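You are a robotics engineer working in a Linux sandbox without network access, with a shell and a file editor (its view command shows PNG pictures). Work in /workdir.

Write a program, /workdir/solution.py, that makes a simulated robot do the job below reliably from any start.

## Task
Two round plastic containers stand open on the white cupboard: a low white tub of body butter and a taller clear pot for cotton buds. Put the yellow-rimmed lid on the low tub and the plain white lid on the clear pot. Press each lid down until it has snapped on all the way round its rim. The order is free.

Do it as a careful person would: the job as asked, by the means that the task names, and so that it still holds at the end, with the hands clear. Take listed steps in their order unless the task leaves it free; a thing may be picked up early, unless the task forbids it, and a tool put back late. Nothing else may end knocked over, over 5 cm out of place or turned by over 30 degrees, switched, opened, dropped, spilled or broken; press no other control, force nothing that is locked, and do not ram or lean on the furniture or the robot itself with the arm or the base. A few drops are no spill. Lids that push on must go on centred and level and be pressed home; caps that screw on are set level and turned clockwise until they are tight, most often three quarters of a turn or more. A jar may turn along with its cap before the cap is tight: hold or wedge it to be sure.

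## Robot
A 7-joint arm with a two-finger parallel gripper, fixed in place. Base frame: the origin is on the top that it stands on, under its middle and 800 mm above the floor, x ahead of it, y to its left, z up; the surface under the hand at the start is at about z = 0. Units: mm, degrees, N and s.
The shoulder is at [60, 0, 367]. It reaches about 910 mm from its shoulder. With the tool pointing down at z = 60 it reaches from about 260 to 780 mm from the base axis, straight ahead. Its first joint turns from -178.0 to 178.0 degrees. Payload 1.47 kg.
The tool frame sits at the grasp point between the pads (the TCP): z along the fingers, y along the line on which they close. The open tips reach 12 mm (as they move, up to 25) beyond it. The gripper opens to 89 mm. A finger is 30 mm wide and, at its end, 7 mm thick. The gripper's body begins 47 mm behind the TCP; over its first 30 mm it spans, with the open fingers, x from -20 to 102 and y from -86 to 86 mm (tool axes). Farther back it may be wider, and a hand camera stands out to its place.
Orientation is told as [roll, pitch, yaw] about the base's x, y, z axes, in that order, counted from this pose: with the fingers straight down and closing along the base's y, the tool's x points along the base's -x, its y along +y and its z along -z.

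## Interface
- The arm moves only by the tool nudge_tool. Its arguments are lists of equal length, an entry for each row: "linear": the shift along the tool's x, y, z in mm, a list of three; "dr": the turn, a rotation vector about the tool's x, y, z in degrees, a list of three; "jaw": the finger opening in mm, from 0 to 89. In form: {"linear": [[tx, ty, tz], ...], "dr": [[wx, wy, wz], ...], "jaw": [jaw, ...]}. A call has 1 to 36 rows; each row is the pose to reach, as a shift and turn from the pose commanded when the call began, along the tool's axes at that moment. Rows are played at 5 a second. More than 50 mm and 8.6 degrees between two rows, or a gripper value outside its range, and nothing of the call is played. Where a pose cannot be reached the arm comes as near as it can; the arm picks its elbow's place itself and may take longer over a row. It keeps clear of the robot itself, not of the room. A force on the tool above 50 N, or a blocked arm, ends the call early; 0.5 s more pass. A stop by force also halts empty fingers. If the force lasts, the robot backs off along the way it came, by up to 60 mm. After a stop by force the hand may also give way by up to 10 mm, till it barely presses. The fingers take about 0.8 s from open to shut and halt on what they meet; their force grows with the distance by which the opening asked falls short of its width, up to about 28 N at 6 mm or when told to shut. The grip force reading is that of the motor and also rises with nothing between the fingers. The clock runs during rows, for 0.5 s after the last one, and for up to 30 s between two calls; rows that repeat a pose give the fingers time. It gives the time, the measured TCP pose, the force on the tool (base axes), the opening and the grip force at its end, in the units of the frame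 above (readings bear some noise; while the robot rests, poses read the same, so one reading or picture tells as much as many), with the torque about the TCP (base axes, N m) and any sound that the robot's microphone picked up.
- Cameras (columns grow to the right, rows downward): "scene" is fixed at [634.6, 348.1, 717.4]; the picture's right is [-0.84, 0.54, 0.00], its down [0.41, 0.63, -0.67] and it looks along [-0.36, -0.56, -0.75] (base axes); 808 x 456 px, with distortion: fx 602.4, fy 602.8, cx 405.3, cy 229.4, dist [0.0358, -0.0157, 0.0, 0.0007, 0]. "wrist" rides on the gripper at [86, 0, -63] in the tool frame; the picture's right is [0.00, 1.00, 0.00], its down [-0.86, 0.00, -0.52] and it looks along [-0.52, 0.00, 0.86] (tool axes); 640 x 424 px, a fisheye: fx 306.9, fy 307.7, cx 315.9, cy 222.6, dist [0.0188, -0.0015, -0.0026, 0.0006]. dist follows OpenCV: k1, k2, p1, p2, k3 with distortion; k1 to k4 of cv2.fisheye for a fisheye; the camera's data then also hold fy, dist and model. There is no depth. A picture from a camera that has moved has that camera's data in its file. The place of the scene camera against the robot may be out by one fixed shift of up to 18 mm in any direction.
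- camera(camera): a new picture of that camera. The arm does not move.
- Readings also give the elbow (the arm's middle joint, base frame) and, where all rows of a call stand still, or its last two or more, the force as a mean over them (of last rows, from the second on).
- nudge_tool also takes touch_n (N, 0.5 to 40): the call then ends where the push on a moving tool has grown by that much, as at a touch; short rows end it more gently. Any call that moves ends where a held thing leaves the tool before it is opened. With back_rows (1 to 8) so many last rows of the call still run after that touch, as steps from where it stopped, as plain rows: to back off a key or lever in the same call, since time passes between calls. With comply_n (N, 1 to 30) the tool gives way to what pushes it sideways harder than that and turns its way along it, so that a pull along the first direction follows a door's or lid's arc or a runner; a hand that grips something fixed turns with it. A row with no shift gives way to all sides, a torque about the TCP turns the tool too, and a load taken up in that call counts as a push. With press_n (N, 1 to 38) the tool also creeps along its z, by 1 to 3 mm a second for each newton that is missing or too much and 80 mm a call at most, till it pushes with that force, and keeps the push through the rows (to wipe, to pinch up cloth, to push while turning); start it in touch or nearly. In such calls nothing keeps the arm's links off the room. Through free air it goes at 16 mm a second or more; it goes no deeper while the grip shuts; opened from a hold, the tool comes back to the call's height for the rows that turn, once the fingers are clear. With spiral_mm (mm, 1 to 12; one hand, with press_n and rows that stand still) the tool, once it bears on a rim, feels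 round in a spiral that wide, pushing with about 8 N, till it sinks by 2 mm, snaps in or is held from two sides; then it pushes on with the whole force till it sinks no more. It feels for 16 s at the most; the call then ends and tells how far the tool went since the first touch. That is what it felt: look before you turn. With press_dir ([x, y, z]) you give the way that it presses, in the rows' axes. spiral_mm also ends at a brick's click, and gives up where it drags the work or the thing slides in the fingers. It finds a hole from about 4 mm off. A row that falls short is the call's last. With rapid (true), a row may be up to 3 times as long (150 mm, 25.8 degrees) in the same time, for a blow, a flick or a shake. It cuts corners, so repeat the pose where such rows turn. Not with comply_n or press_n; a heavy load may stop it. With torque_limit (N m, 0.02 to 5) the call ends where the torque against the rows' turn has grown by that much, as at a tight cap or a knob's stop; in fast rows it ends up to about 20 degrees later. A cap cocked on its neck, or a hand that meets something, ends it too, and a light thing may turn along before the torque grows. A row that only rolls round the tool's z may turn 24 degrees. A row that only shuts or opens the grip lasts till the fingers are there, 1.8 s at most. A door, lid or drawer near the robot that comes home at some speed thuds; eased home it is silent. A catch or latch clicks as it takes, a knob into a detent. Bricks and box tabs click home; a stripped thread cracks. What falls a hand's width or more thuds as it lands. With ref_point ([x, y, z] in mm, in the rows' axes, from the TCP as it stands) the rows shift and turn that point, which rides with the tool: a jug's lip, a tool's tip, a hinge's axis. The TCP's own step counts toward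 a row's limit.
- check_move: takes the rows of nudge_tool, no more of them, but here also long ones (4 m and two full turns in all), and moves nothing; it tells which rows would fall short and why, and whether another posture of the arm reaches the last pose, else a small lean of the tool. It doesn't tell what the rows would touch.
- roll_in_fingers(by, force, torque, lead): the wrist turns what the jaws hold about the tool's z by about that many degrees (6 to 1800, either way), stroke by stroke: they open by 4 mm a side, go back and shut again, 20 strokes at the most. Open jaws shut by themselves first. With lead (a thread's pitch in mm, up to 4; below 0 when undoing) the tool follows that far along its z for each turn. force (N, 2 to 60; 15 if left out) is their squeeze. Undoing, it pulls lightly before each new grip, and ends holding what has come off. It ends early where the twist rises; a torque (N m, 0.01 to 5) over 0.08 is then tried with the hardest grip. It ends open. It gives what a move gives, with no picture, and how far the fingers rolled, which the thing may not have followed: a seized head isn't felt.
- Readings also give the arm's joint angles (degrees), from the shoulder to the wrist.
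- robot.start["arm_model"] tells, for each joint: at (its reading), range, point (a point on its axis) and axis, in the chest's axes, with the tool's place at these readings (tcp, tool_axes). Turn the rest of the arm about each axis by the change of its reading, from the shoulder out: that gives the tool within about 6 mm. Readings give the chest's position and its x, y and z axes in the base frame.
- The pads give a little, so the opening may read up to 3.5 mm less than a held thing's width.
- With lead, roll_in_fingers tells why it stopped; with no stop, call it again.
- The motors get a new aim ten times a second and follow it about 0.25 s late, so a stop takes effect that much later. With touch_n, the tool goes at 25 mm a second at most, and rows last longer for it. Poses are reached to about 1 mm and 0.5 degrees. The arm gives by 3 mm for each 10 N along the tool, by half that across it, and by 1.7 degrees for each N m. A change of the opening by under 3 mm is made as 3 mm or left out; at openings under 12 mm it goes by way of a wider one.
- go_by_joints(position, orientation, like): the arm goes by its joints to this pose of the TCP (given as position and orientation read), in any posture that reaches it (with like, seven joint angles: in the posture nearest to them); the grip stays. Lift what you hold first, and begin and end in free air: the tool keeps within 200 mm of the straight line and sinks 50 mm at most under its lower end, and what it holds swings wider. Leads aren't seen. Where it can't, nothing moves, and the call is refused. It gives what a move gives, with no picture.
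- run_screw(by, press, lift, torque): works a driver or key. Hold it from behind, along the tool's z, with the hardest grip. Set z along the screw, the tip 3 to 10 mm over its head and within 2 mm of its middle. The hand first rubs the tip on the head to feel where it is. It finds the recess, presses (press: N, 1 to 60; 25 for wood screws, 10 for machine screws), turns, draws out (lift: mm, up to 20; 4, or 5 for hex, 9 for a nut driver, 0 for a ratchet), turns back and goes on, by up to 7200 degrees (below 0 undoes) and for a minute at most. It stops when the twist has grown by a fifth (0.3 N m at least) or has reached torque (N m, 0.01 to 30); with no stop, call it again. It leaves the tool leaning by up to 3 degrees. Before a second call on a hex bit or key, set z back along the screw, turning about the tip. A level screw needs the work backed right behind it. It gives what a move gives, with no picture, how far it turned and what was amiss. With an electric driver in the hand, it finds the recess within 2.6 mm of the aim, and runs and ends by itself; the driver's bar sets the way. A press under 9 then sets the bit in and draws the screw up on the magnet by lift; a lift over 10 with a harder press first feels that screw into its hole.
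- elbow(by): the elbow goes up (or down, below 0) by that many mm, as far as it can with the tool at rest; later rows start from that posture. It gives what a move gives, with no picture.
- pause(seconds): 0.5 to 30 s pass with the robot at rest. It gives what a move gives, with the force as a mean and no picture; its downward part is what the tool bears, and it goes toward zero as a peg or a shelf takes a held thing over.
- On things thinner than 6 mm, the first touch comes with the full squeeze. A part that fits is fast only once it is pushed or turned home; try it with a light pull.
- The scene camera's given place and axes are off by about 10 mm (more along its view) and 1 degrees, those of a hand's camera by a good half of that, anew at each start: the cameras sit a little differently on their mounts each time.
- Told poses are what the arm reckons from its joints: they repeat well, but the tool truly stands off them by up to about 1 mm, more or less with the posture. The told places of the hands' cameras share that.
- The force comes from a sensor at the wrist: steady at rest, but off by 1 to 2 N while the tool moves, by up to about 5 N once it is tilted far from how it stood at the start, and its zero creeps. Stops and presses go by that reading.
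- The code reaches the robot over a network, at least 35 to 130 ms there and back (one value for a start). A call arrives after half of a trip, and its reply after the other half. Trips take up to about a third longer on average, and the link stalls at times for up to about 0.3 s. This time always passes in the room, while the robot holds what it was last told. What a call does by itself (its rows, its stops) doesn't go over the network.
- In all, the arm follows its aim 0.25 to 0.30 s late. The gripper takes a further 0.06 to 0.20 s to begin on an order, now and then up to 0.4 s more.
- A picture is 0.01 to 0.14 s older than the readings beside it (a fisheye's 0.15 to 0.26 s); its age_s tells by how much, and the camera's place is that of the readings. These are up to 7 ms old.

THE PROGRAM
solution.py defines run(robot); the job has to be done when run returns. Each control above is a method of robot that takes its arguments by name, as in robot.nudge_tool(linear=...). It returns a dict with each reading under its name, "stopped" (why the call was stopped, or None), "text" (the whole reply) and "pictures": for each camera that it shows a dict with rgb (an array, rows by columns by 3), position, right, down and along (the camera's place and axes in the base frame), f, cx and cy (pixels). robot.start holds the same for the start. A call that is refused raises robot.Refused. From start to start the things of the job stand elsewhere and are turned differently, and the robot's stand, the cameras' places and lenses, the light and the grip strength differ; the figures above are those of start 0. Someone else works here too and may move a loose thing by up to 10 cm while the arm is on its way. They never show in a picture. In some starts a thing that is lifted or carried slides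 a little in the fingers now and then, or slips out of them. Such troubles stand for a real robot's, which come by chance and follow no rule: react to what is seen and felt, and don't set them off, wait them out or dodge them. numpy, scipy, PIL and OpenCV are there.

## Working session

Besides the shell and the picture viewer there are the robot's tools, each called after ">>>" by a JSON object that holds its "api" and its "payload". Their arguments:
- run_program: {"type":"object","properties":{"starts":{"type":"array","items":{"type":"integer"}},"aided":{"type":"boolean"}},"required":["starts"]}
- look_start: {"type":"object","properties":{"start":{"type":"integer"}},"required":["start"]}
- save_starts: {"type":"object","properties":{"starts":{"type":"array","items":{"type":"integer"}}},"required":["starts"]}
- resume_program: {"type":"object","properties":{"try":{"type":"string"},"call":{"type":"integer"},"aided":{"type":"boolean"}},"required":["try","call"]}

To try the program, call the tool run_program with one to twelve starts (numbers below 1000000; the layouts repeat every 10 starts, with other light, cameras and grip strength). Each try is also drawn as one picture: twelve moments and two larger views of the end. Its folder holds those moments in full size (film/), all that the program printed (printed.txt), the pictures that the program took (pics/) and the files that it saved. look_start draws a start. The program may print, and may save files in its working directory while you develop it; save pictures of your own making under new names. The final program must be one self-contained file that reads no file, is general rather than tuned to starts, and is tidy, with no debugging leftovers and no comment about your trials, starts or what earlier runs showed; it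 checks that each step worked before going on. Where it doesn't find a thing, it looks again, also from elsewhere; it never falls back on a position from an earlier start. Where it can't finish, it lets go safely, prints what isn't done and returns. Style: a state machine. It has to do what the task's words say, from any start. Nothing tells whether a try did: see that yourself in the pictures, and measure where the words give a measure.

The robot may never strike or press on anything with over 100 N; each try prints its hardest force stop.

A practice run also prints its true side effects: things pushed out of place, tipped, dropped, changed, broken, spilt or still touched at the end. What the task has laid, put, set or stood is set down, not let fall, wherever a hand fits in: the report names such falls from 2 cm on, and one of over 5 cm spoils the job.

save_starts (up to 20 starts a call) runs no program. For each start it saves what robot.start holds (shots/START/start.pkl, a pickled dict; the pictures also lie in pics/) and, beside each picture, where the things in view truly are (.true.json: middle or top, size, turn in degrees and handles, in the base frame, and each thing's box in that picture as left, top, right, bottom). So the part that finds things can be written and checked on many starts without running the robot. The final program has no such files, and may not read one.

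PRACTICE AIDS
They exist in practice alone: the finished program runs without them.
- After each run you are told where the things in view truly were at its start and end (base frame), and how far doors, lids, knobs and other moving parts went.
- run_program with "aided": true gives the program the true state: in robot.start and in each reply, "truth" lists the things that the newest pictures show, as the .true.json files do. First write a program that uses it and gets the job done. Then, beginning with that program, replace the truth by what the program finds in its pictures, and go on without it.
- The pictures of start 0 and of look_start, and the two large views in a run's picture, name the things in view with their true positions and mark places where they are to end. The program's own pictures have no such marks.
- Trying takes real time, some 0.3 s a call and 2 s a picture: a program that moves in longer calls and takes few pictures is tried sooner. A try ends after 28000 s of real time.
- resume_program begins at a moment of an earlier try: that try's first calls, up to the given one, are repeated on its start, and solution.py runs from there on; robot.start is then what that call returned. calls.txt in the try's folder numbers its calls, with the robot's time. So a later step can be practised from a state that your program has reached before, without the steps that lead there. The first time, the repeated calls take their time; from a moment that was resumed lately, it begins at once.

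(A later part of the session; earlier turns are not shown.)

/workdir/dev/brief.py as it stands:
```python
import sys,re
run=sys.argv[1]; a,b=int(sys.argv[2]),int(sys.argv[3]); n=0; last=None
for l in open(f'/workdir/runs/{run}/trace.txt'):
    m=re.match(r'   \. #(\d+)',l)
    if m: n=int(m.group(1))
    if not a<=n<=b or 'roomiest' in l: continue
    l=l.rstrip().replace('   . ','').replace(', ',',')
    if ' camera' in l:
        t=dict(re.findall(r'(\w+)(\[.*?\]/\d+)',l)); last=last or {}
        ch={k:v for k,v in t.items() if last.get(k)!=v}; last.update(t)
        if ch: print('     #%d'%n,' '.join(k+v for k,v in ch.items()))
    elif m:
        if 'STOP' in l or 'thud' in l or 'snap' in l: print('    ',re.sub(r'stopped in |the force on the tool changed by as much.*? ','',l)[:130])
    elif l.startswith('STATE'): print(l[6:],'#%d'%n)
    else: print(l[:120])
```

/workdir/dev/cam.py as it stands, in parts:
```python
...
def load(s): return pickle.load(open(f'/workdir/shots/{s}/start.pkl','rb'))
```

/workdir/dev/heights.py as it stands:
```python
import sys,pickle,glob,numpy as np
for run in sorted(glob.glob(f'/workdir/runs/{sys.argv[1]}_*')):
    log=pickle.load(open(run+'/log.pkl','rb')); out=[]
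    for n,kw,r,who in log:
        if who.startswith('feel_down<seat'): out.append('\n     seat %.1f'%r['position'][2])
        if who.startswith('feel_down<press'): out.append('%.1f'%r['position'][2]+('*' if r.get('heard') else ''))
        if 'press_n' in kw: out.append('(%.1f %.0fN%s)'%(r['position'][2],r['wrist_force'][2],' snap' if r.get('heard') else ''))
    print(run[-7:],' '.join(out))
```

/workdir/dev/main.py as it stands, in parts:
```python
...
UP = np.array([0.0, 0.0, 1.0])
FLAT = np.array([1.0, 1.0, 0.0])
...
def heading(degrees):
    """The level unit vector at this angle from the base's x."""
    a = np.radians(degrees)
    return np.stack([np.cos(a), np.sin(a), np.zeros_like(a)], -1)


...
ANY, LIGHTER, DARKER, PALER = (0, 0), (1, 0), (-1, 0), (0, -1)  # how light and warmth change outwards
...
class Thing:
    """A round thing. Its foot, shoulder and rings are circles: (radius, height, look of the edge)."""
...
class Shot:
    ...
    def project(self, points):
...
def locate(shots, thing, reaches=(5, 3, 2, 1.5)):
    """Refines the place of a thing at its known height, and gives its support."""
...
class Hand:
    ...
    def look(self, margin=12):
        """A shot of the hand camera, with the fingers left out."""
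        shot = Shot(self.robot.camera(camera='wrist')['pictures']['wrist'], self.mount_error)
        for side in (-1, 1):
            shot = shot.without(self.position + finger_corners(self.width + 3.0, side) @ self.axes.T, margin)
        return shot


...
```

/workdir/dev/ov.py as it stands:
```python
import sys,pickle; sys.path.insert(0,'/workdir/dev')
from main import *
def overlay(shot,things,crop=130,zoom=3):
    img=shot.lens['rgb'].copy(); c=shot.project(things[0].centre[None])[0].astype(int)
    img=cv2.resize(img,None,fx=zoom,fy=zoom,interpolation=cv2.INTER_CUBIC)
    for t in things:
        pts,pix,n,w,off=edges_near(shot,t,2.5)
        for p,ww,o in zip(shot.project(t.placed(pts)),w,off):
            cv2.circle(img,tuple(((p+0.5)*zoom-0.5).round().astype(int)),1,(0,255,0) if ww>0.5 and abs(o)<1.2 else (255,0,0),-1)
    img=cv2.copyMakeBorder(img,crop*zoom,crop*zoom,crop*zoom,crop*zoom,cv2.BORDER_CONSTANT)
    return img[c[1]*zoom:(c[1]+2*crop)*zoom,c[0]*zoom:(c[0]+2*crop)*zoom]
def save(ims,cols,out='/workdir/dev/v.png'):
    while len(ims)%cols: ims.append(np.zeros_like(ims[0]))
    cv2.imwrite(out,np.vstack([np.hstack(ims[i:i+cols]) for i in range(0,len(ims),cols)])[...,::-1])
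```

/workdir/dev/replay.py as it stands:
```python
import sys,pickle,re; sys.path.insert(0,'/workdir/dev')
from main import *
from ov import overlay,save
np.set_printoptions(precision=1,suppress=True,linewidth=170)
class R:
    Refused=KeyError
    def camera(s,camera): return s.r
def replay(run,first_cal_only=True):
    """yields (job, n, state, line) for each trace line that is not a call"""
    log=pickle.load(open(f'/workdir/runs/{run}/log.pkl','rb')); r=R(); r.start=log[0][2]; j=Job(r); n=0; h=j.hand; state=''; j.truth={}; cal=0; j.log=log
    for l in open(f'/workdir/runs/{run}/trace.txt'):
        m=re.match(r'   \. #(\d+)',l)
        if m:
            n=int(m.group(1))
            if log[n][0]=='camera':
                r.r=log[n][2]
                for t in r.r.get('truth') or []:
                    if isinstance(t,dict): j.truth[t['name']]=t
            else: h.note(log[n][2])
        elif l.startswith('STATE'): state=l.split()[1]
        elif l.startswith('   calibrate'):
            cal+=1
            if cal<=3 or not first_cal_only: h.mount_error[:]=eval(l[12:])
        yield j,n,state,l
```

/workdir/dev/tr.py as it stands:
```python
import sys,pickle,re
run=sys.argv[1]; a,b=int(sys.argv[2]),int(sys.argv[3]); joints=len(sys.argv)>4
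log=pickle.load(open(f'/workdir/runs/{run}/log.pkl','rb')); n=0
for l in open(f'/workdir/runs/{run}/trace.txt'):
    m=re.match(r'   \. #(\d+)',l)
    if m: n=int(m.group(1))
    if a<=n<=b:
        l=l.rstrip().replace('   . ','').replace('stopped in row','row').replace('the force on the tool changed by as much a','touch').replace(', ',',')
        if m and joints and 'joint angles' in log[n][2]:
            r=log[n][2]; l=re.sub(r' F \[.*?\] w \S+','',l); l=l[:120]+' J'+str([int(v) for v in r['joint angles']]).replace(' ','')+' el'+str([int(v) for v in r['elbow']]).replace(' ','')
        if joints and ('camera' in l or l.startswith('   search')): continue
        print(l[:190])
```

```bash
cd /workdir; cut -c1-230 runs/020_start1006/trace.txt | head -50; python - <<'E'
import pickle
log=pickle.load(open('/workdir/runs/020_start1006/log.pkl','rb'))
print({k:v for k,v in log[0][2].items() if k in ('position','orientation','joint angles','elbow')})
for n in range(1,6): print(n,log[n][0],{k:(v if k in('position','orientation','like') else len(v) if hasattr(v,'__len__') else v) for k,v in log[n][1].items()},log[n][2]['text'][-420:])
E
```

```text
STATE orient
STATE survey
   . #1 travel    t2 [297.6, -104.2, 347.7] [0.0, 0.0, -0.1] F [0.3, 0.3, 0.1] w 88.7   tw-1 rail125
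   . go_by_joints REFUSED it found no way there; nothing moved
Hindered in step survey: it found no way there; nothing moved
STATE recover
   . #2 rise      t3 [297.5, -104.2, 372.7] [0.0, 0.0, 0.0] F [-0.1, 0.4, -0.1] w 88.7   tw-1 rail128
   . #3 set_jaw   t4 [297.4, -104.2, 372.5] [0.0, 0.0, -0.1] F [0.0, 0.3, -0.3] w 88.7   tw-1 rail127
STATE survey
   . go_by_joints REFUSED it found no way there; nothing moved
Hindered in step survey: it found no way there; nothing moved
STATE recover
   . #4 rise      t6 [297.3, -104.1, 397.9] [0.0, 0.0, 0.0] F [0.0, 0.2, 0.4] w 88.7   tw-0 rail130
   . #5 set_jaw   t7 [297.3, -104.1, 397.8] [0.0, 0.0, 0.0] F [0.1, 0.2, 0.3] w 88.7   tw-0 rail130
STATE survey
   . go_by_joints REFUSED it found no way there; nothing moved
Hindered in step survey: it found no way there; nothing moved
STATE recover
   . #6 rise      t8 [297.1, -104.2, 423.2] [0.0, 0.0, 0.0] F [-0.1, 0.3, 0.0] w 88.7   tw-0 rail132
   . #7 set_jaw   t9 [297.0, -104.1, 423.1] [0.0, 0.0, 0.0] F [0.0, 0.3, -0.1] w 88.7   tw-0 rail131
STATE survey
   . go_by_joints REFUSED it found no way there; nothing moved
Hindered in step survey: it found no way there; nothing moved
STATE recover
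   . #8 rise      t11 [296.9, -102.6, 442.4] [1.4, 0.2, 0.0] F [0.1, 3.2, -11.4] w 86.8   tw-1 rail132
   . #9 set_jaw   t12 [296.9, -102.6, 442.4] [1.4, 0.2, 0.0] F [-0.1, 3.8, -11.5] w 86.8   tw-1 rail132
STATE survey
   . go_by_joints REFUSED it found no way there; nothing moved
Hindered in step survey: it found no way there; nothing moved
STATE recover
   . #10 rise      t13 [293.3, -98.2, 449.0] [4.7, 2.1, 0.5] F [2.6, 7.4, -31.6] w 83.1   tw-2 rail128
   . #11 set_jaw   t14 [293.4, -98.2, 449.1] [4.7, 2.1, 0.5] F [2.2, 8.7, -32.5] w 83.1   tw-2 rail128
STATE survey
   . go_by_joints REFUSED it found no way there; nothing moved
Hindered in step survey: it found no way there; nothing moved
STATE recover
   . #12 rise      t16 [287.0, -91.8, 453.2] [8.6, 5.0, 1.5] F [6.0, 6.1, -34.8] w 88.0 STOP stopped in row 4: the arm was blocked (hand on something out  tw-3 rail128
Hindered in step recover: stopped in row 4: the arm was blocked (hand on something outside); the commanded pose is now the measured one
STATE give_up
   . #13 set_jaw   t17 [287.1, -92.1, 452.7] [7.9, 5.1, 1.4] F [-0.5, 0.9, -7.1] w 87.7   tw-3 rail128
   . #14 rise      t20 [288.9, -98.0, 289.0] [6.7, 4.8, 1.6] F [-0.1, 0.2, -0.2] w 88.7 STOP stopped in row 13: the arm was blocked; the commanded pose i  tw-3 rail120
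The arm could not get clear: stopped in row 13: the arm was blocked; the commanded pose is now the measured one
Not done: the yellow-rimmed lid snapped on the low tub.
Not done: the white lid snapped on the clear pot.
{'position': [297.8, -118.4, 347.8], 'orientation': [0.0, 0.0, 0.0], 'joint angles': [-25.2, -42.9, -1.0, 149.4, -0.7, 73.5, 154.3], 'elbow': [-85.9, 68.2, 616.9]}
1 nudge_tool {'linear': 4, 'dr': 4, 'jaw': 4}  [297.6, -104.2, 347.7]
orientation: [0.0, 0.0, -0.1]
wrist_force: [0.2, 0.1, 0.2]
mean force: [0.26, 0.35, 0.09]
ft_torque: [-0.02, 0.04, -0.01]
width: 88.7
grasp_force: 0.1
joint angles: [-22.6, -44.4, -0.8, 150.2, -0.6, 74.2, 157.0]
elbow: [-94.7, 63.9, 613.1]
joints allow a turn about the tool's z of: [0.0, -360.0]
chest position: [-0.1, -0.2, 367.2]
chest axes: [[1.0, 0.0, 0.0], [0.0, 1.0, 0.0], [0.0, 0.0, 1.0]]
2 nudge_tool {'linear': 4, 'dr': 4, 'jaw': 4} : [297.5, -104.2, 372.7]
orientation: [0.0, 0.0, 0.0]
wrist_force: [0.0, 0.3, -0.5]
mean force: [-0.05, 0.38, -0.09]
ft_torque: [-0.04, 0.0, 0.0]
width: 88.7
grasp_force: 0.1
joint angles: [-22.9, -44.5, -0.6, 146.1, -0.4, 78.3, 156.8]
elbow: [-94.9, 65.0, 613.0]
joints allow a turn about the tool's z of: [0.0, -360.0]
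chest position: [-0.1, -0.2, 367.2]
chest axes: [[1.0, 0.0, 0.0], [0.0, 1.0, 0.0], [0.0, 0.0, 1.0]]
3 nudge_tool {'linear': 1, 'dr': 1, 'jaw': 1} [297.4, -104.2, 372.5]
orientation: [0.0, 0.0, -0.1]
wrist_force: [0.0, 0.3, -0.4]
mean force: [0.01, 0.33, -0.32]
ft_torque: [-0.04, -0.01, 0.0]
width: 88.7
grasp_force: 0.0
joint angles: [-22.8, -44.5, -0.6, 146.2, -0.4, 78.3, 156.8]
elbow: [-94.9, 65.0, 613.0]
joints allow a turn about the tool's z of: [0.0, -360.0]
chest position: [-0.1, -0.2, 367.2]
chest axes: [[1.0, 0.0, 0.0], [0.0, 1.0, 0.0], [0.0, 0.0, 1.0]]
4 nudge_tool {'linear': 4, 'dr': 4, 'jaw': 4} ion: [297.3, -104.1, 397.9]
orientation: [0.0, 0.0, 0.0]
wrist_force: [0.1, 0.1, 0.4]
mean force: [0.02, 0.2, 0.42]
ft_torque: [-0.03, 0.01, 0.0]
width: 88.7
grasp_force: 0.0
joint angles: [-23.1, -44.2, -0.4, 141.9, -0.3, 82.3, 156.7]
elbow: [-93.9, 64.9, 613.9]
joints allow a turn about the tool's z of: [0.0, -360.0]
chest position: [-0.1, -0.2, 367.2]
chest axes: [[1.0, 0.0, 0.0], [0.0, 1.0, 0.0], [0.0, 0.0, 1.0]]
5 nudge_tool {'linear': 1, 'dr': 1, 'jaw': 1} : [297.3, -104.1, 397.8]
orientation: [0.0, 0.0, 0.0]
wrist_force: [0.1, 0.3, 0.4]
mean force: [0.13, 0.16, 0.31]
ft_torque: [-0.05, 0.02, -0.01]
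width: 88.7
grasp_force: 0.1
joint angles: [-23.1, -44.2, -0.4, 141.9, -0.3, 82.3, 156.7]
elbow: [-93.9, 64.9, 613.9]
joints allow a turn about the tool's z of: [0.0, -360.0]
chest position: [-0.1, -0.2, 367.2]
chest axes: [[1.0, 0.0, 0.0], [0.0, 1.0, 0.0], [0.0, 0.0, 1.0]]
```

View /workdir/runs/020_start1006/film.png

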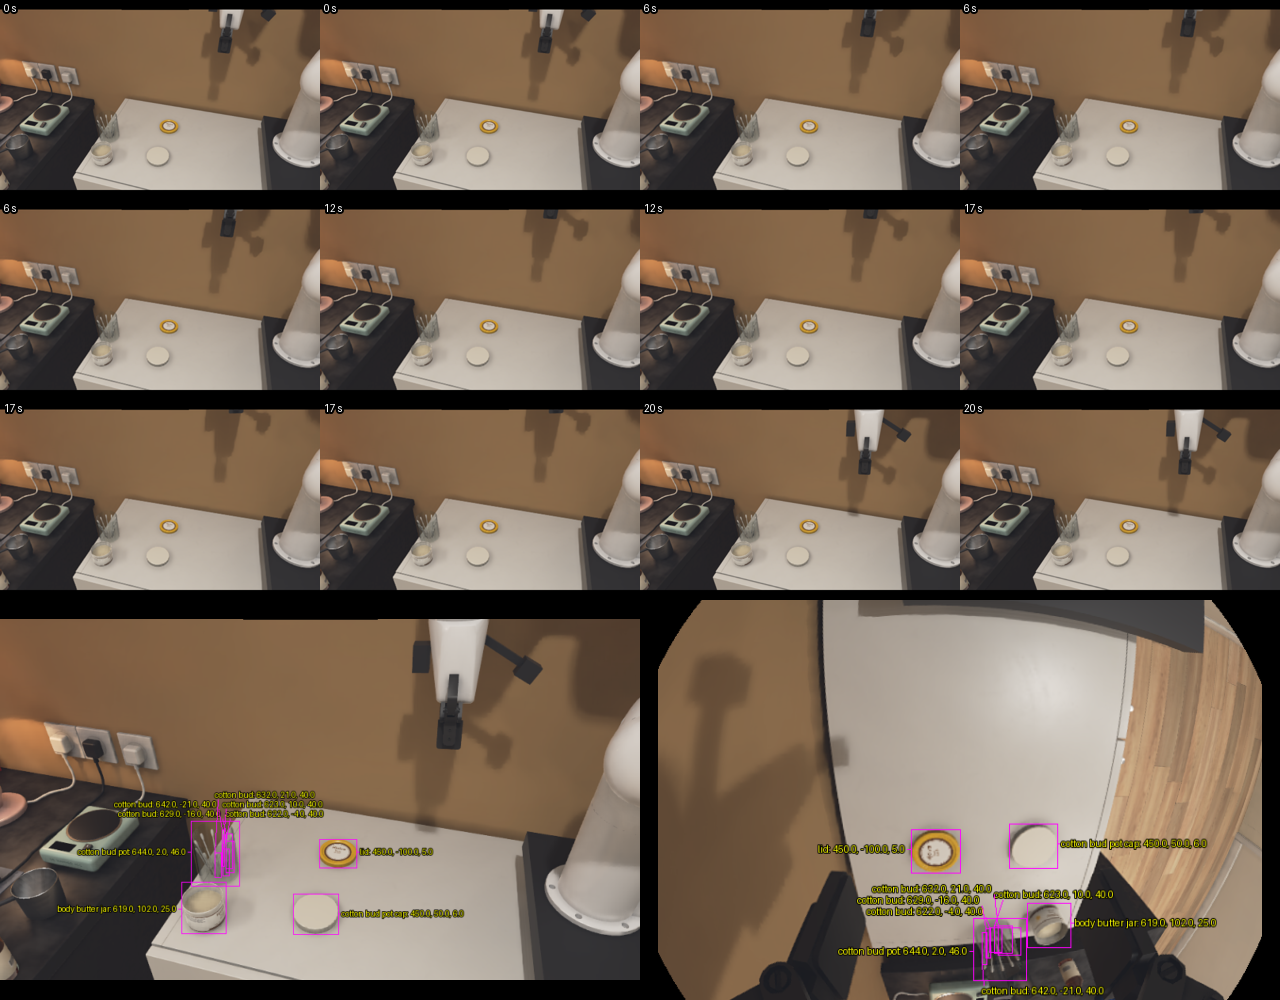

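```bash
cd /workdir; for r in 1000 1001 1002 1008; do echo == $r; grep -n -E "STATE (aim|seat|release)|see_held|locate (low|clear)|#.* (seat|feel_down)" runs/020_start$r/trace.txt | cut -d: -f2- | sed -e 's/the force on the tool changed by as much//' | cut -c1-150 | awk '/STATE aim/{n++} n>=1' | tail -n 26; done 2>&1 | cut -c1-150 | head -110
```

```text
== 1000
   locate low tub [ 288.2 -160.8    0. ] sup 0.63
   see_held_lid True grip [-0.   0.  19.  -0.1 -0.3] at [ 287.9 -160.8   76.8] tilt 0.2 sup 0.85
   locate low tub [ 288.4 -160.9    0. ] sup 0.68
STATE seat
   . #28 seat      t50 [287.6, -163.8, 65.6] [0.1, 0.4, -105.5] F [0.0, 0.4, 0.0] w 70.9   tw10 rail16
   . #29 feel_down t51 [287.5, -164.1, 64.8] [0.1, 0.3, -105.5] F [-0.1, 0.2, 0.6] w 70.9 STOP stopped in row 3:  a  tw9 rail15
   see_held_lid True grip [-0.1 -0.1 19.3 -0.1 -0.4] at [ 287.4 -164.1   45.5] tilt 0.2 sup 0.87
STATE release
STATE aim
   see_held_lid True grip [ 0.2 -0.3 19.1  0.1 -0.7] at [ 580.4 -122.3  125.8] tilt 0.8 sup 0.88
   locate clear pot [ 578.6 -121.9    0. ] sup 0.76
   see_held_lid True grip [ 0.4 -0.4 19.2  0.2 -0.7] at [ 578.4 -121.9  119.2] tilt 0.3 sup 0.86
   locate clear pot [ 578.9 -121.7    0. ] sup 0.80
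STATE seat
   . #91 seat      t153 [579.9, -122.8, 109.9] [0.6, -3.0, -90.6] F [0.1, 0.7, 2.6] w 73.4 STOP stopped in row 19:    tw-28 rail121
   see_held_lid True grip [ 0.4 -0.1 18.8  0.1 -0.8] at [ 580.  -123.3   91.1] tilt 3.8 sup 0.90
STATE aim
   see_held_lid True grip [ 0.6 -0.4 19.   0.4 -0.9] at [ 578.3 -121.7  125.9] tilt 0.4 sup 0.87
   locate clear pot [ 577.4 -123.8    0. ] sup 0.85
   see_held_lid True grip [ 0.2 -0.4 19.2  0.3 -0.9] at [ 577.3 -124.2  119.1] tilt 0.2 sup 0.86
   locate clear pot [ 577.4 -124.1    0. ] sup 0.84
STATE seat
   . #101 seat      t166 [577.8, -128.1, 104.7] [0.3, 1.0, -90.3] F [0.1, 0.3, 0.6] w 73.4   tw-25 rail106
   . #102 feel_down t168 [577.6, -128.1, 103.4] [0.3, 0.9, -90.4] F [-0.1, 0.2, 1.2] w 73.4 STOP stopped in row 6:  a  tw-25 rail106
   see_held_lid True grip [ 0.3  0.3 19.  -0.1 -0.8] at [ 578.  -127.5   84.4] tilt 0.4 sup 0.86
STATE release
== 1001
   locate low tub [ 642.5 -128.1    0. ] sup 0.74
   see_held_lid True grip [-0.1 -0.2 20.1  0.1  0. ] at [ 643.  -127.7   77. ] tilt 0.1 sup 0.84
   locate low tub [ 642.5 -128.     0. ] sup 0.54
STATE seat
   . #53 seat      t84 [642.4, -131.4, 66.5] [0.3, 0.0, -90.5] F [0.1, 0.2, -0.2] w 71.9   tw-25 rail99
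   . #54 feel_down t85 [642.4, -131.5, 64.9] [0.3, -0.1, -90.4] F [-0.1, 0.2, 0.5] w 71.9 STOP stopped in row 5:  a  tw-24 rail99
   see_held_lid True grip [-0.1 -0.4 20.2  0.1  0. ] at [ 642.2 -131.6   44.7] tilt 0.2 sup 0.86
STATE release
STATE aim
   see_held_lid True grip [-0.  -0.3 19.6  0.3 -0.3] at [554.1 -20.7 125. ] tilt 0.5 sup 0.86
   locate clear pot [554.3 -20.7   0. ] sup 0.92
   see_held_lid True grip [ 0.2 -0.5 19.7  0.2 -0.1] at [554.1 -20.3 119.2] tilt 0.3 sup 0.82
   locate clear pot [554.2 -20.5   0. ] sup 0.89
STATE seat
   . #115 seat      t185 [554.6, -22.6, 108.6] [0.4, -2.2, -90.6] F [-0.1, -0.2, 0.0] w 73.9 STOP stopped in row 20:    tw1 rail92
   see_held_lid True grip [ 0.6 -0.3 19.7  0.2 -1.5] at [554.4 -22.8  88.9] tilt 3.7 sup 0.90
STATE aim
   see_held_lid True grip [-0.  -0.5 19.6  0.3 -1.6] at [554.5 -21.1 125.3] tilt 0.1 sup 0.85
   locate clear pot [553.7 -22.3   0. ] sup 0.91
   see_held_lid True grip [ 0.1 -0.5 19.7  0.3 -1.5] at [554.1 -22.3 118.8] tilt 0.1 sup 0.86
   locate clear pot [553.8 -22.2   0. ] sup 0.91
STATE seat
   . #125 seat      t199 [554.1, -25.5, 105.2] [0.3, 1.6, -90.5] F [-0.1, 0.1, -0.3] w 73.9   tw3 rail84
   . #126 feel_down t200 [554.3, -26.0, 102.8] [0.3, 1.5, -90.5] F [0.2, 0.1, 0.4] w 73.9 STOP stopped in row 6:  a  tw3 rail83
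   see_held_lid True grip [-0.1 -0.3 19.3  0.1 -1.5] at [554.1 -25.5  83.5] tilt 0.2 sup 0.86
STATE release
== 1002
   locate low tub [ 524.7 -105.1    0. ] sup 0.68
   see_held_lid True grip [ 0.5  0.2 19.6  0.1 -0.2] at [ 524.8 -105.5   77.1] tilt 0.2 sup 0.88
   locate low tub [ 525.1 -105.3    0. ] sup 0.60
STATE seat
   . #28 seat      t48 [522.1, -107.5, 66.0] [0.3, 0.1, -139.1] F [0.4, 0.1, -0.5] w 71.1   tw-10 rail76
   . #29 feel_down t50 [522.3, -107.5, 64.6] [0.3, 0.1, -139.1] F [0.4, -0.2, 0.0] w 71.1 STOP stopped in row 5:  a  tw-10 rail75
   see_held_lid True grip [ 0.3  0.2 19.6  0.1 -0.3] at [ 522.8 -107.5   45. ] tilt 0.3 sup 0.88
STATE release
STATE aim
   see_held_lid True grip [-0.1  0.2 19.8  0.4 -0.5] at [545.1  -6.8 125. ] tilt 0.8 sup 0.83
   locate clear pot [544.8  -6.1   0. ] sup 0.80
   see_held_lid True grip [ 0.1 -0.1 19.4  0.4 -0.5] at [544.7  -6.4 119.2] tilt 0.2 sup 0.88
   locate clear pot [544.7  -6.    0. ] sup 0.81
STATE seat
   . #90 seat      t143 [545.3, -6.6, 109.4] [0.3, -5.9, -89.2] F [0.4, -0.1, -0.4] w 73.7 STOP stopped in row 17:    tw-3 rail112
   see_held_lid True grip [ 0.3 -0.  19.3  0.5 -0.4] at [545.4  -8.3  90.2] tilt 6.3 sup 0.90
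STATE aim
   see_held_lid True grip [ 0.1  0.1 20.   0.3 -0.5] at [545.1  -5.9 124.7] tilt 0.1 sup 0.87
   locate clear pot [545.1  -7.5   0. ] sup 0.77
   see_held_lid True grip [ 0.2  0.3 19.8  0.4 -0.4] at [545.6  -8.  119.1] tilt 0.1 sup 0.89
   locate clear pot [545.1  -7.7   0. ] sup 0.82
STATE seat
   . #100 seat      t156 [544.7, -11.1, 105.8] [0.3, 0.3, -88.9] F [0.1, 0.0, -0.6] w 73.7   tw3 rail92
   . #101 feel_down t159 [544.6, -11.8, 102.3] [0.3, 0.2, -89.0] F [0.3, -0.1, 0.0] w 73.7 STOP stopped in row 8:  a  tw3 rail91
   see_held_lid True grip [ 0.2  0.1 19.3  0.6 -0.3] at [544.8 -11.5  83. ] tilt 0.3 sup 0.81
STATE release
== 1008
   locate low tub [ 578.7 -164.8    0. ] sup 0.65
STATE seat
   . #28 seat      t47 [578.5, -168.3, 65.7] [0.0, 0.3, -91.5] F [0.3, 0.0, -0.3] w 71.5   tw-33 rail107
   . #29 feel_down t48 [578.4, -168.8, 64.3] [0.0, 0.3, -91.5] F [-0.3, -0.1, 0.3] w 71.5 STOP stopped in row 7:  a  tw-33 rail107
   see_held_lid True grip [ 0.   0.  20.   0.1 -0.2] at [ 578.4 -168.7   44.3] tilt 0.1 sup 0.83
STATE release
STATE aim
   see_held_lid True grip [ 0.1  0.2 19.9 -0.2 -0.5] at [495.7  63.1 125.3] tilt 0.4 sup 0.77
   locate clear pot [495.5  63.1   0. ] sup 0.86
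   see_held_lid True grip [ 0.1  0.2 19.9 -0.3 -0.5] at [495.8  63.2 118.8] tilt 0.4 sup 0.78
   locate clear pot [495.7  63.1   0. ] sup 0.83
STATE seat
   . #91 seat      t148 [495.9, 59.2, 105.6] [-0.4, 0.6, -91.5] F [-0.4, -0.4, -0.5] w 73.6   tw4 rail122
   . #92 feel_down t150 [496.0, 59.3, 104.4] [-0.3, 0.5, -91.5] F [-0.6, -0.4, 0.1] w 73.6 STOP stopped in row 5:  a  tw4 rail122
   see_held_lid True grip [-0.   0.1 13.5 -0.  -1.1] at [496.   59.4  90.9] tilt 0.7 sup 0.90
STATE aim
   see_held_lid True grip [-0.2 -0.2 13.6  0.  -1.1] at [495.9  62.7 131.1] tilt 0.2 sup 0.84
   locate clear pot [495.5  63.    0. ] sup 0.90
   see_held_lid True grip [-0.   0.2 13.4 -0.1 -1.1] at [495.8  62.7 123.5] tilt 0.3 sup 0.83
   locate clear pot [495.6  63.    0. ] sup 0.88
STATE seat
   . #102 seat      t167 [495.4, 60.6, 101.9] [-0.1, -3.5, -91.7] F [-0.4, 0.0, 0.0] w 73.6   tw0 rail131
   . #103 seat      t168 [495.5, 58.9, 99.1] [0.0, 1.0, -91.6] F [-0.4, -0.2, 0.0] w 73.6   tw4 rail120
   . #104 feel_down t171 [495.6, 58.7, 95.7] [0.0, 0.9, -91.6] F [-0.7, -0.3, 0.5] w 73.6 STOP stopped in row 9:  a  tw4 rail120
   see_held_lid True grip [ 0.2  0.  13.1  0.  -1.1] at [495.6  59.1  82.6] tilt 0.2 sup 0.92
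STATE release
```

```bash
cd /workdir; python dev/brief.py 020_start1009 75 125 | cut -c1-150; python dev/tr.py 020_start1009 84 92 | cut -c1-170;  python dev/heights.py 020
```

```text
   locate white lid [399.1  -0.2   0. ] sup 0.82
   locate white lid [399.   -0.5   0. ] sup 0.88
aim #82
     #83 travel    t134 [398.4,-0.6,104.6] [0.0,-0.1,-120.9] F [-0.3,-0.1,0.1] w 60.1 STOP row 4: the held thing left the tool; the com
Hindered in step aim: stopped in row 4: the held thing left the tool; the commanded pose is now the measured one
recover #83
survey #85
   search yellow-rimmed lid [ 545.9 -121.7   44.8] sup 0.93
   search white lid [398.2  -5.5   0. ] sup 0.86
   search clear pot [506.5  30.5   0. ] sup 0.84
pick #98
   locate white lid [398.   -5.4   0. ] sup 0.84
   locate white lid [398.   -5.6   0. ] sup 0.88
aim #106
   see_held_lid True grip [-0.2 -0.8 17.2 -0.2  2. ] at [506.1  30.5 127.9] tilt 2.0 sup 0.85
   locate clear pot [506.2  30.4   0. ] sup 0.55
   see_held_lid True grip [-0.1 -0.6 17.  -0.1  2.2] at [506.5  30.8 119.9] tilt 0.5 sup 0.80
   locate clear pot [506.3  30.9   0. ] sup 0.52
seat #112
     #116 feel_down t188 [507.5,27.8,96.8] [-0.2,-2.4,-86.1] F [0.2,-0.2,0.9] w 73.5 STOP row 14:   tw2 rail113
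   see_held_lid True grip [ 0.3 -0.7 13.8 -0.2  3. ] at [506.7  27.5  83. ] tilt 0.6 sup 0.91
release #117
inspect #118
   search white lid [506.7  27.6  83. ] sup 0.78
press #124
#84 rise      t136 [398.9,-0.8,129.6] [0.0,-0.1,-120.9] F [-0.4,-0.3,-0.0] w 60.1   tw1 rail126
#85 set_jaw   t137 [398.9,-0.8,129.5] [0.0,-0.1,-120.9] F [-0.1,-0.3,-0.1] w 88.8   tw1 rail126
STATE survey
#86 travel    t138 [399.4,-0.9,145.4] [0.0,-0.1,-120.9] F [-0.2,-0.5,0.0] w 88.8   tw1 rail129
#87 swing_to  t140 [304.3,55.3,289.9] [0.4,-0.2,-61.1] F [-0.2,-0.3,0.1] w 88.8   tw1 rail92
#88 travel    t141 [304.5,55.3,289.6] [0.1,0.1,-61.1] F [0.0,-0.2,0.1] w 88.8   tw0 rail93
#89 camera
#90 swing_to  t143 [494.8,57.3,289.8] [0.0,0.0,-121.2] F [0.0,-0.4,-0.1] w 88.8   tw0 rail146
#91 travel    t145 [494.3,57.4,290.1] [0.1,0.1,-121.1] F [-0.2,-0.4,0.1] w 88.8   tw0 rail146
#92 camera
art1000 
     seat 64.8 (76.8 22N snap) (76.9 21N) (76.8 20N) (76.9 22N) (76.9 19N) 
     seat 103.4 (117.5 24N snap) (117.5 22N) (117.5 21N) (117.5 23N) (117.6 22N)
art1001 
     seat 64.9 (77.5 24N snap) (77.5 23N) (77.4 22N) (77.7 23N) (77.4 24N) 
     seat 102.8 (117.7 23N snap) (117.8 23N) (117.8 23N) (117.7 23N) (117.8 22N)
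art1002 
     seat 64.6 (76.5 23N snap) (76.4 21N) (76.6 23N) (76.5 24N) (76.4 22N) 
     seat 102.3 (116.9 23N snap) (117.1 21N) (116.9 21N) (116.9 21N) (117.0 23N)
art1003 
     seat 64.6 (76.7 21N snap) (76.6 23N) (76.9 24N) (76.7 22N) (76.6 21N) 
     seat 102.4 (116.8 23N snap) (117.0 23N) (116.9 22N) (116.8 22N) (116.9 23N)
art1004 
     seat 64.7 (76.8 22N snap) (76.9 23N) (76.5 24N) (76.7 24N) (76.8 22N) 
     seat 102.7 (117.3 22N snap) (117.2 22N) (117.4 23N) (116.9 21N) (117.2 22N)
art1005 
     seat 65.3 (76.9 22N snap) (77.0 23N) (77.0 23N) (77.0 22N) (77.1 22N) 
     seat 102.7 (117.2 23N snap) (117.4 23N) (117.3 22N) (117.1 22N) (117.3 22N)
art1006 
art1007 
     seat 64.9 (76.9 22N snap) (76.9 21N) (76.9 23N) (77.0 23N) (76.8 23N) 
     seat 102.5 (117.5 22N snap) (117.3 24N) (117.2 22N) (117.2 21N) (117.2 22N)
art1008 
     seat 64.3 (76.3 21N snap) (76.4 21N) (76.2 23N) (76.2 22N) (76.1 23N) 
     seat 104.4 
     seat 95.7 (116.6 22N snap) (116.8 22N) (116.7 23N) (116.7 22N) (116.4 22N)
art1009 
     seat 64.7 (76.8 22N snap) (76.7 23N) (76.9 22N) (76.9 23N) (76.8 23N) 
     seat 96.8 (117.0 22N snap) (117.4 21N) (117.3 23N) (117.2 21N) (117.4 22N)
```

```bash
cd /workdir; python - <<'E'
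import pickle,glob,numpy as np
for run in sorted(glob.glob('runs/*')):
    if run.split('/')[1][:3] in ('019',): continue
    try: log=pickle.load(open(run+'/log.pkl','rb'))
    except Exception: continue
    for n,e in enumerate(log):
        r=e[2]
        if 'left the tool' in str(r.get('stopped')):
            after=[ [ (t['name'][-3:],[int(v) for v in t['centre']],t['tilt']) for t in x[2].get('truth') or [] if isinstance(t,dict) and t.get('name') in ('lid','cotton bud pot cap')] for x in log[n+1:n+14] if x[0]=='camera']
            print(run[5:],n,r['position'],after[1:2])
E
python - <<'E'
import pickle
m=pickle.load(open('/workdir/shots/0/start.pkl','rb'))['arm_model']; print(m['range'])
E
cat dev/offs.py | head -40
```

```text
[[-175.0, 175.0], [-116.0, 118.0], [-175.0, 175.0], [-3.0, 181.0], [-175.0, 175.0], [-95.0, 178.0], [-175.0, 175.0]]
import sys,pickle,glob,time; sys.path.insert(0,'/workdir/dev')
from main import *
np.set_printoptions(precision=1,suppress=True,linewidth=170)
N=('lid','body butter jar','cotton bud pot cap','cotton bud pot')
class R:
    Refused=KeyError
    def camera(s,camera): return s.r
for run in sorted(glob.glob('/workdir/runs/01[12]_*')):
    log=pickle.load(open(run+'/log.pkl','rb')); r=R(); r.start=log[0][2]; j=Job(r); tr={}
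    j.middle=spot_yellow_ring([Shot(p) for p in r.start['pictures'].values()]); j.wall=find_wall([Shot(p) for p in r.start['pictures'].values()],j.middle)
    for name,kw,rep,who in log:
        for t in rep.get('truth') or []:
            if isinstance(t,dict): tr[t['name']]=t
        if name=='camera':
            r.r=rep; j.views.append(j.hand.look())
            if len(j.views)==4: break
        else: j.hand.note(rep)
    j.pair=j.pairs[0]; t0=time.time(); ok=j.find_things()
    print(run[-8:],ok,'%.1fs'%(time.time()-t0),[ (t.centre-np.array(tr[n]['centre'])*FLAT).round(1).tolist()+[round(float(support(j.views,t)),2)] if t.centre is not None else None for n,t in zip(N,[t for p in j.pairs for t in (p.lid,p.box)])])Traceback (most recent call last):
  File "<stdin>", line 7, in <module>
KeyError: 2
```

```bash
cd /workdir; grep -l "left the" runs/0{0,1}[0-8]_*/{printed,trace}.txt 2>/dev/null; for r in 014_start4 014_start5 014_start7; do echo == $r; python dev/brief.py $r 0 500 | grep -A4 -E "left the tool" | grep -v "^Hind" | cut -c1-140 | head -14; done
```

```text
runs/014_start5/printed.txt
runs/014_start7/printed.txt
runs/014_start4/trace.txt
runs/014_start5/trace.txt
runs/014_start7/trace.txt
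== 014_start4
     #17 travel    t38 [449.3,-150.2,138.5] [0.4,0.2,-86.3] F [-0.3,-0.4,-0.4] w 60.0 STOP row 6: the held thing left the tool; the com
recover #17
survey #19
     #21 lid[457,-151,5]/0
   search yellow-rimmed lid [ 456.6 -151.8    0. ] sup 0.98
== 014_start5
     #71 travel    t143 [491.5,266.8,169.7] [0.2,0.0,-44.9] F [0.1,0.3,-0.5] w 60.0 STOP row 11: the held thing left the tool; the comm
recover #71
survey #73
     #75 lid[456,238,5]/0
   search yellow-rimmed lid [456.9 238.6   0. ] sup 0.99
== 014_start7
     #72 travel    t162 [547.1,-10.4,289.6] [0.1,0.1,-86.3] F [-0.2,0.3,-0.3] w 60.1 STOP row 7: the held thing left the tool; the comm
recover #72
survey #74
     #76 pot[613,70,46]/0 lid[591,-62,5]/180
   search yellow-rimmed lid None sup 0.00
```

```bash
cd /workdir/dev; python - <<'E'
from replay import *
import matplotlib; matplotlib.use('Agg')
E
python - <<'E'
from replay import *
rows=[]
for j,n,state,l in replay('019_start29'):
    if ' camera' in l and n in (3,9,15,68,107,110,113,119,134,136):
        s=j.hand.look()
        for nm,h in (('lid',10),('cotton bud pot cap',12)):
            t=j.truth[nm]; c=np.array(t['centre'],float)*FLAT
            if t['tilt']==0 and n not in (9,68): continue
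            if nm=='lid' and n>=119: continue
            th=Thing('x',36,h,(35.5 if h==10 else 36.8,1,PALER if h==10 else ANY),(35.5 if h==10 else 37,h-(1.5 if h==10 else 0),PALER if h==10 else ANY),(),0.5,c)
            sup=locate([s],th,(8,5,3,2)); c=th.centre
            az=math.degrees(math.atan2(*(s.origin-c)[1::-1]))
            a=az+np.arange(0,360,1.5); r=np.arange(18,44,0.125)
            pts=c+h*UP+r[:,None,None]*heading(a)[None]
            img=cv2.remap(s.lens['rgb'],s.project(pts).astype(np.float32),None,cv2.INTER_CUBIC)
            for rr in (20,25,30,35,40): img[int((rr-18)/0.125),:8]=(255,0,0)
            cv2.putText(img,f"{n} {t['tilt']} {sup:.2f}",(14,14),0,0.5,(255,0,0),1)
            rows.append(img)
save(rows,6)
E
```

```text
Traceback (most recent call last):
  File "<stdin>", line 2, in <module>
ModuleNotFoundError: No module named 'matplotlib'
```

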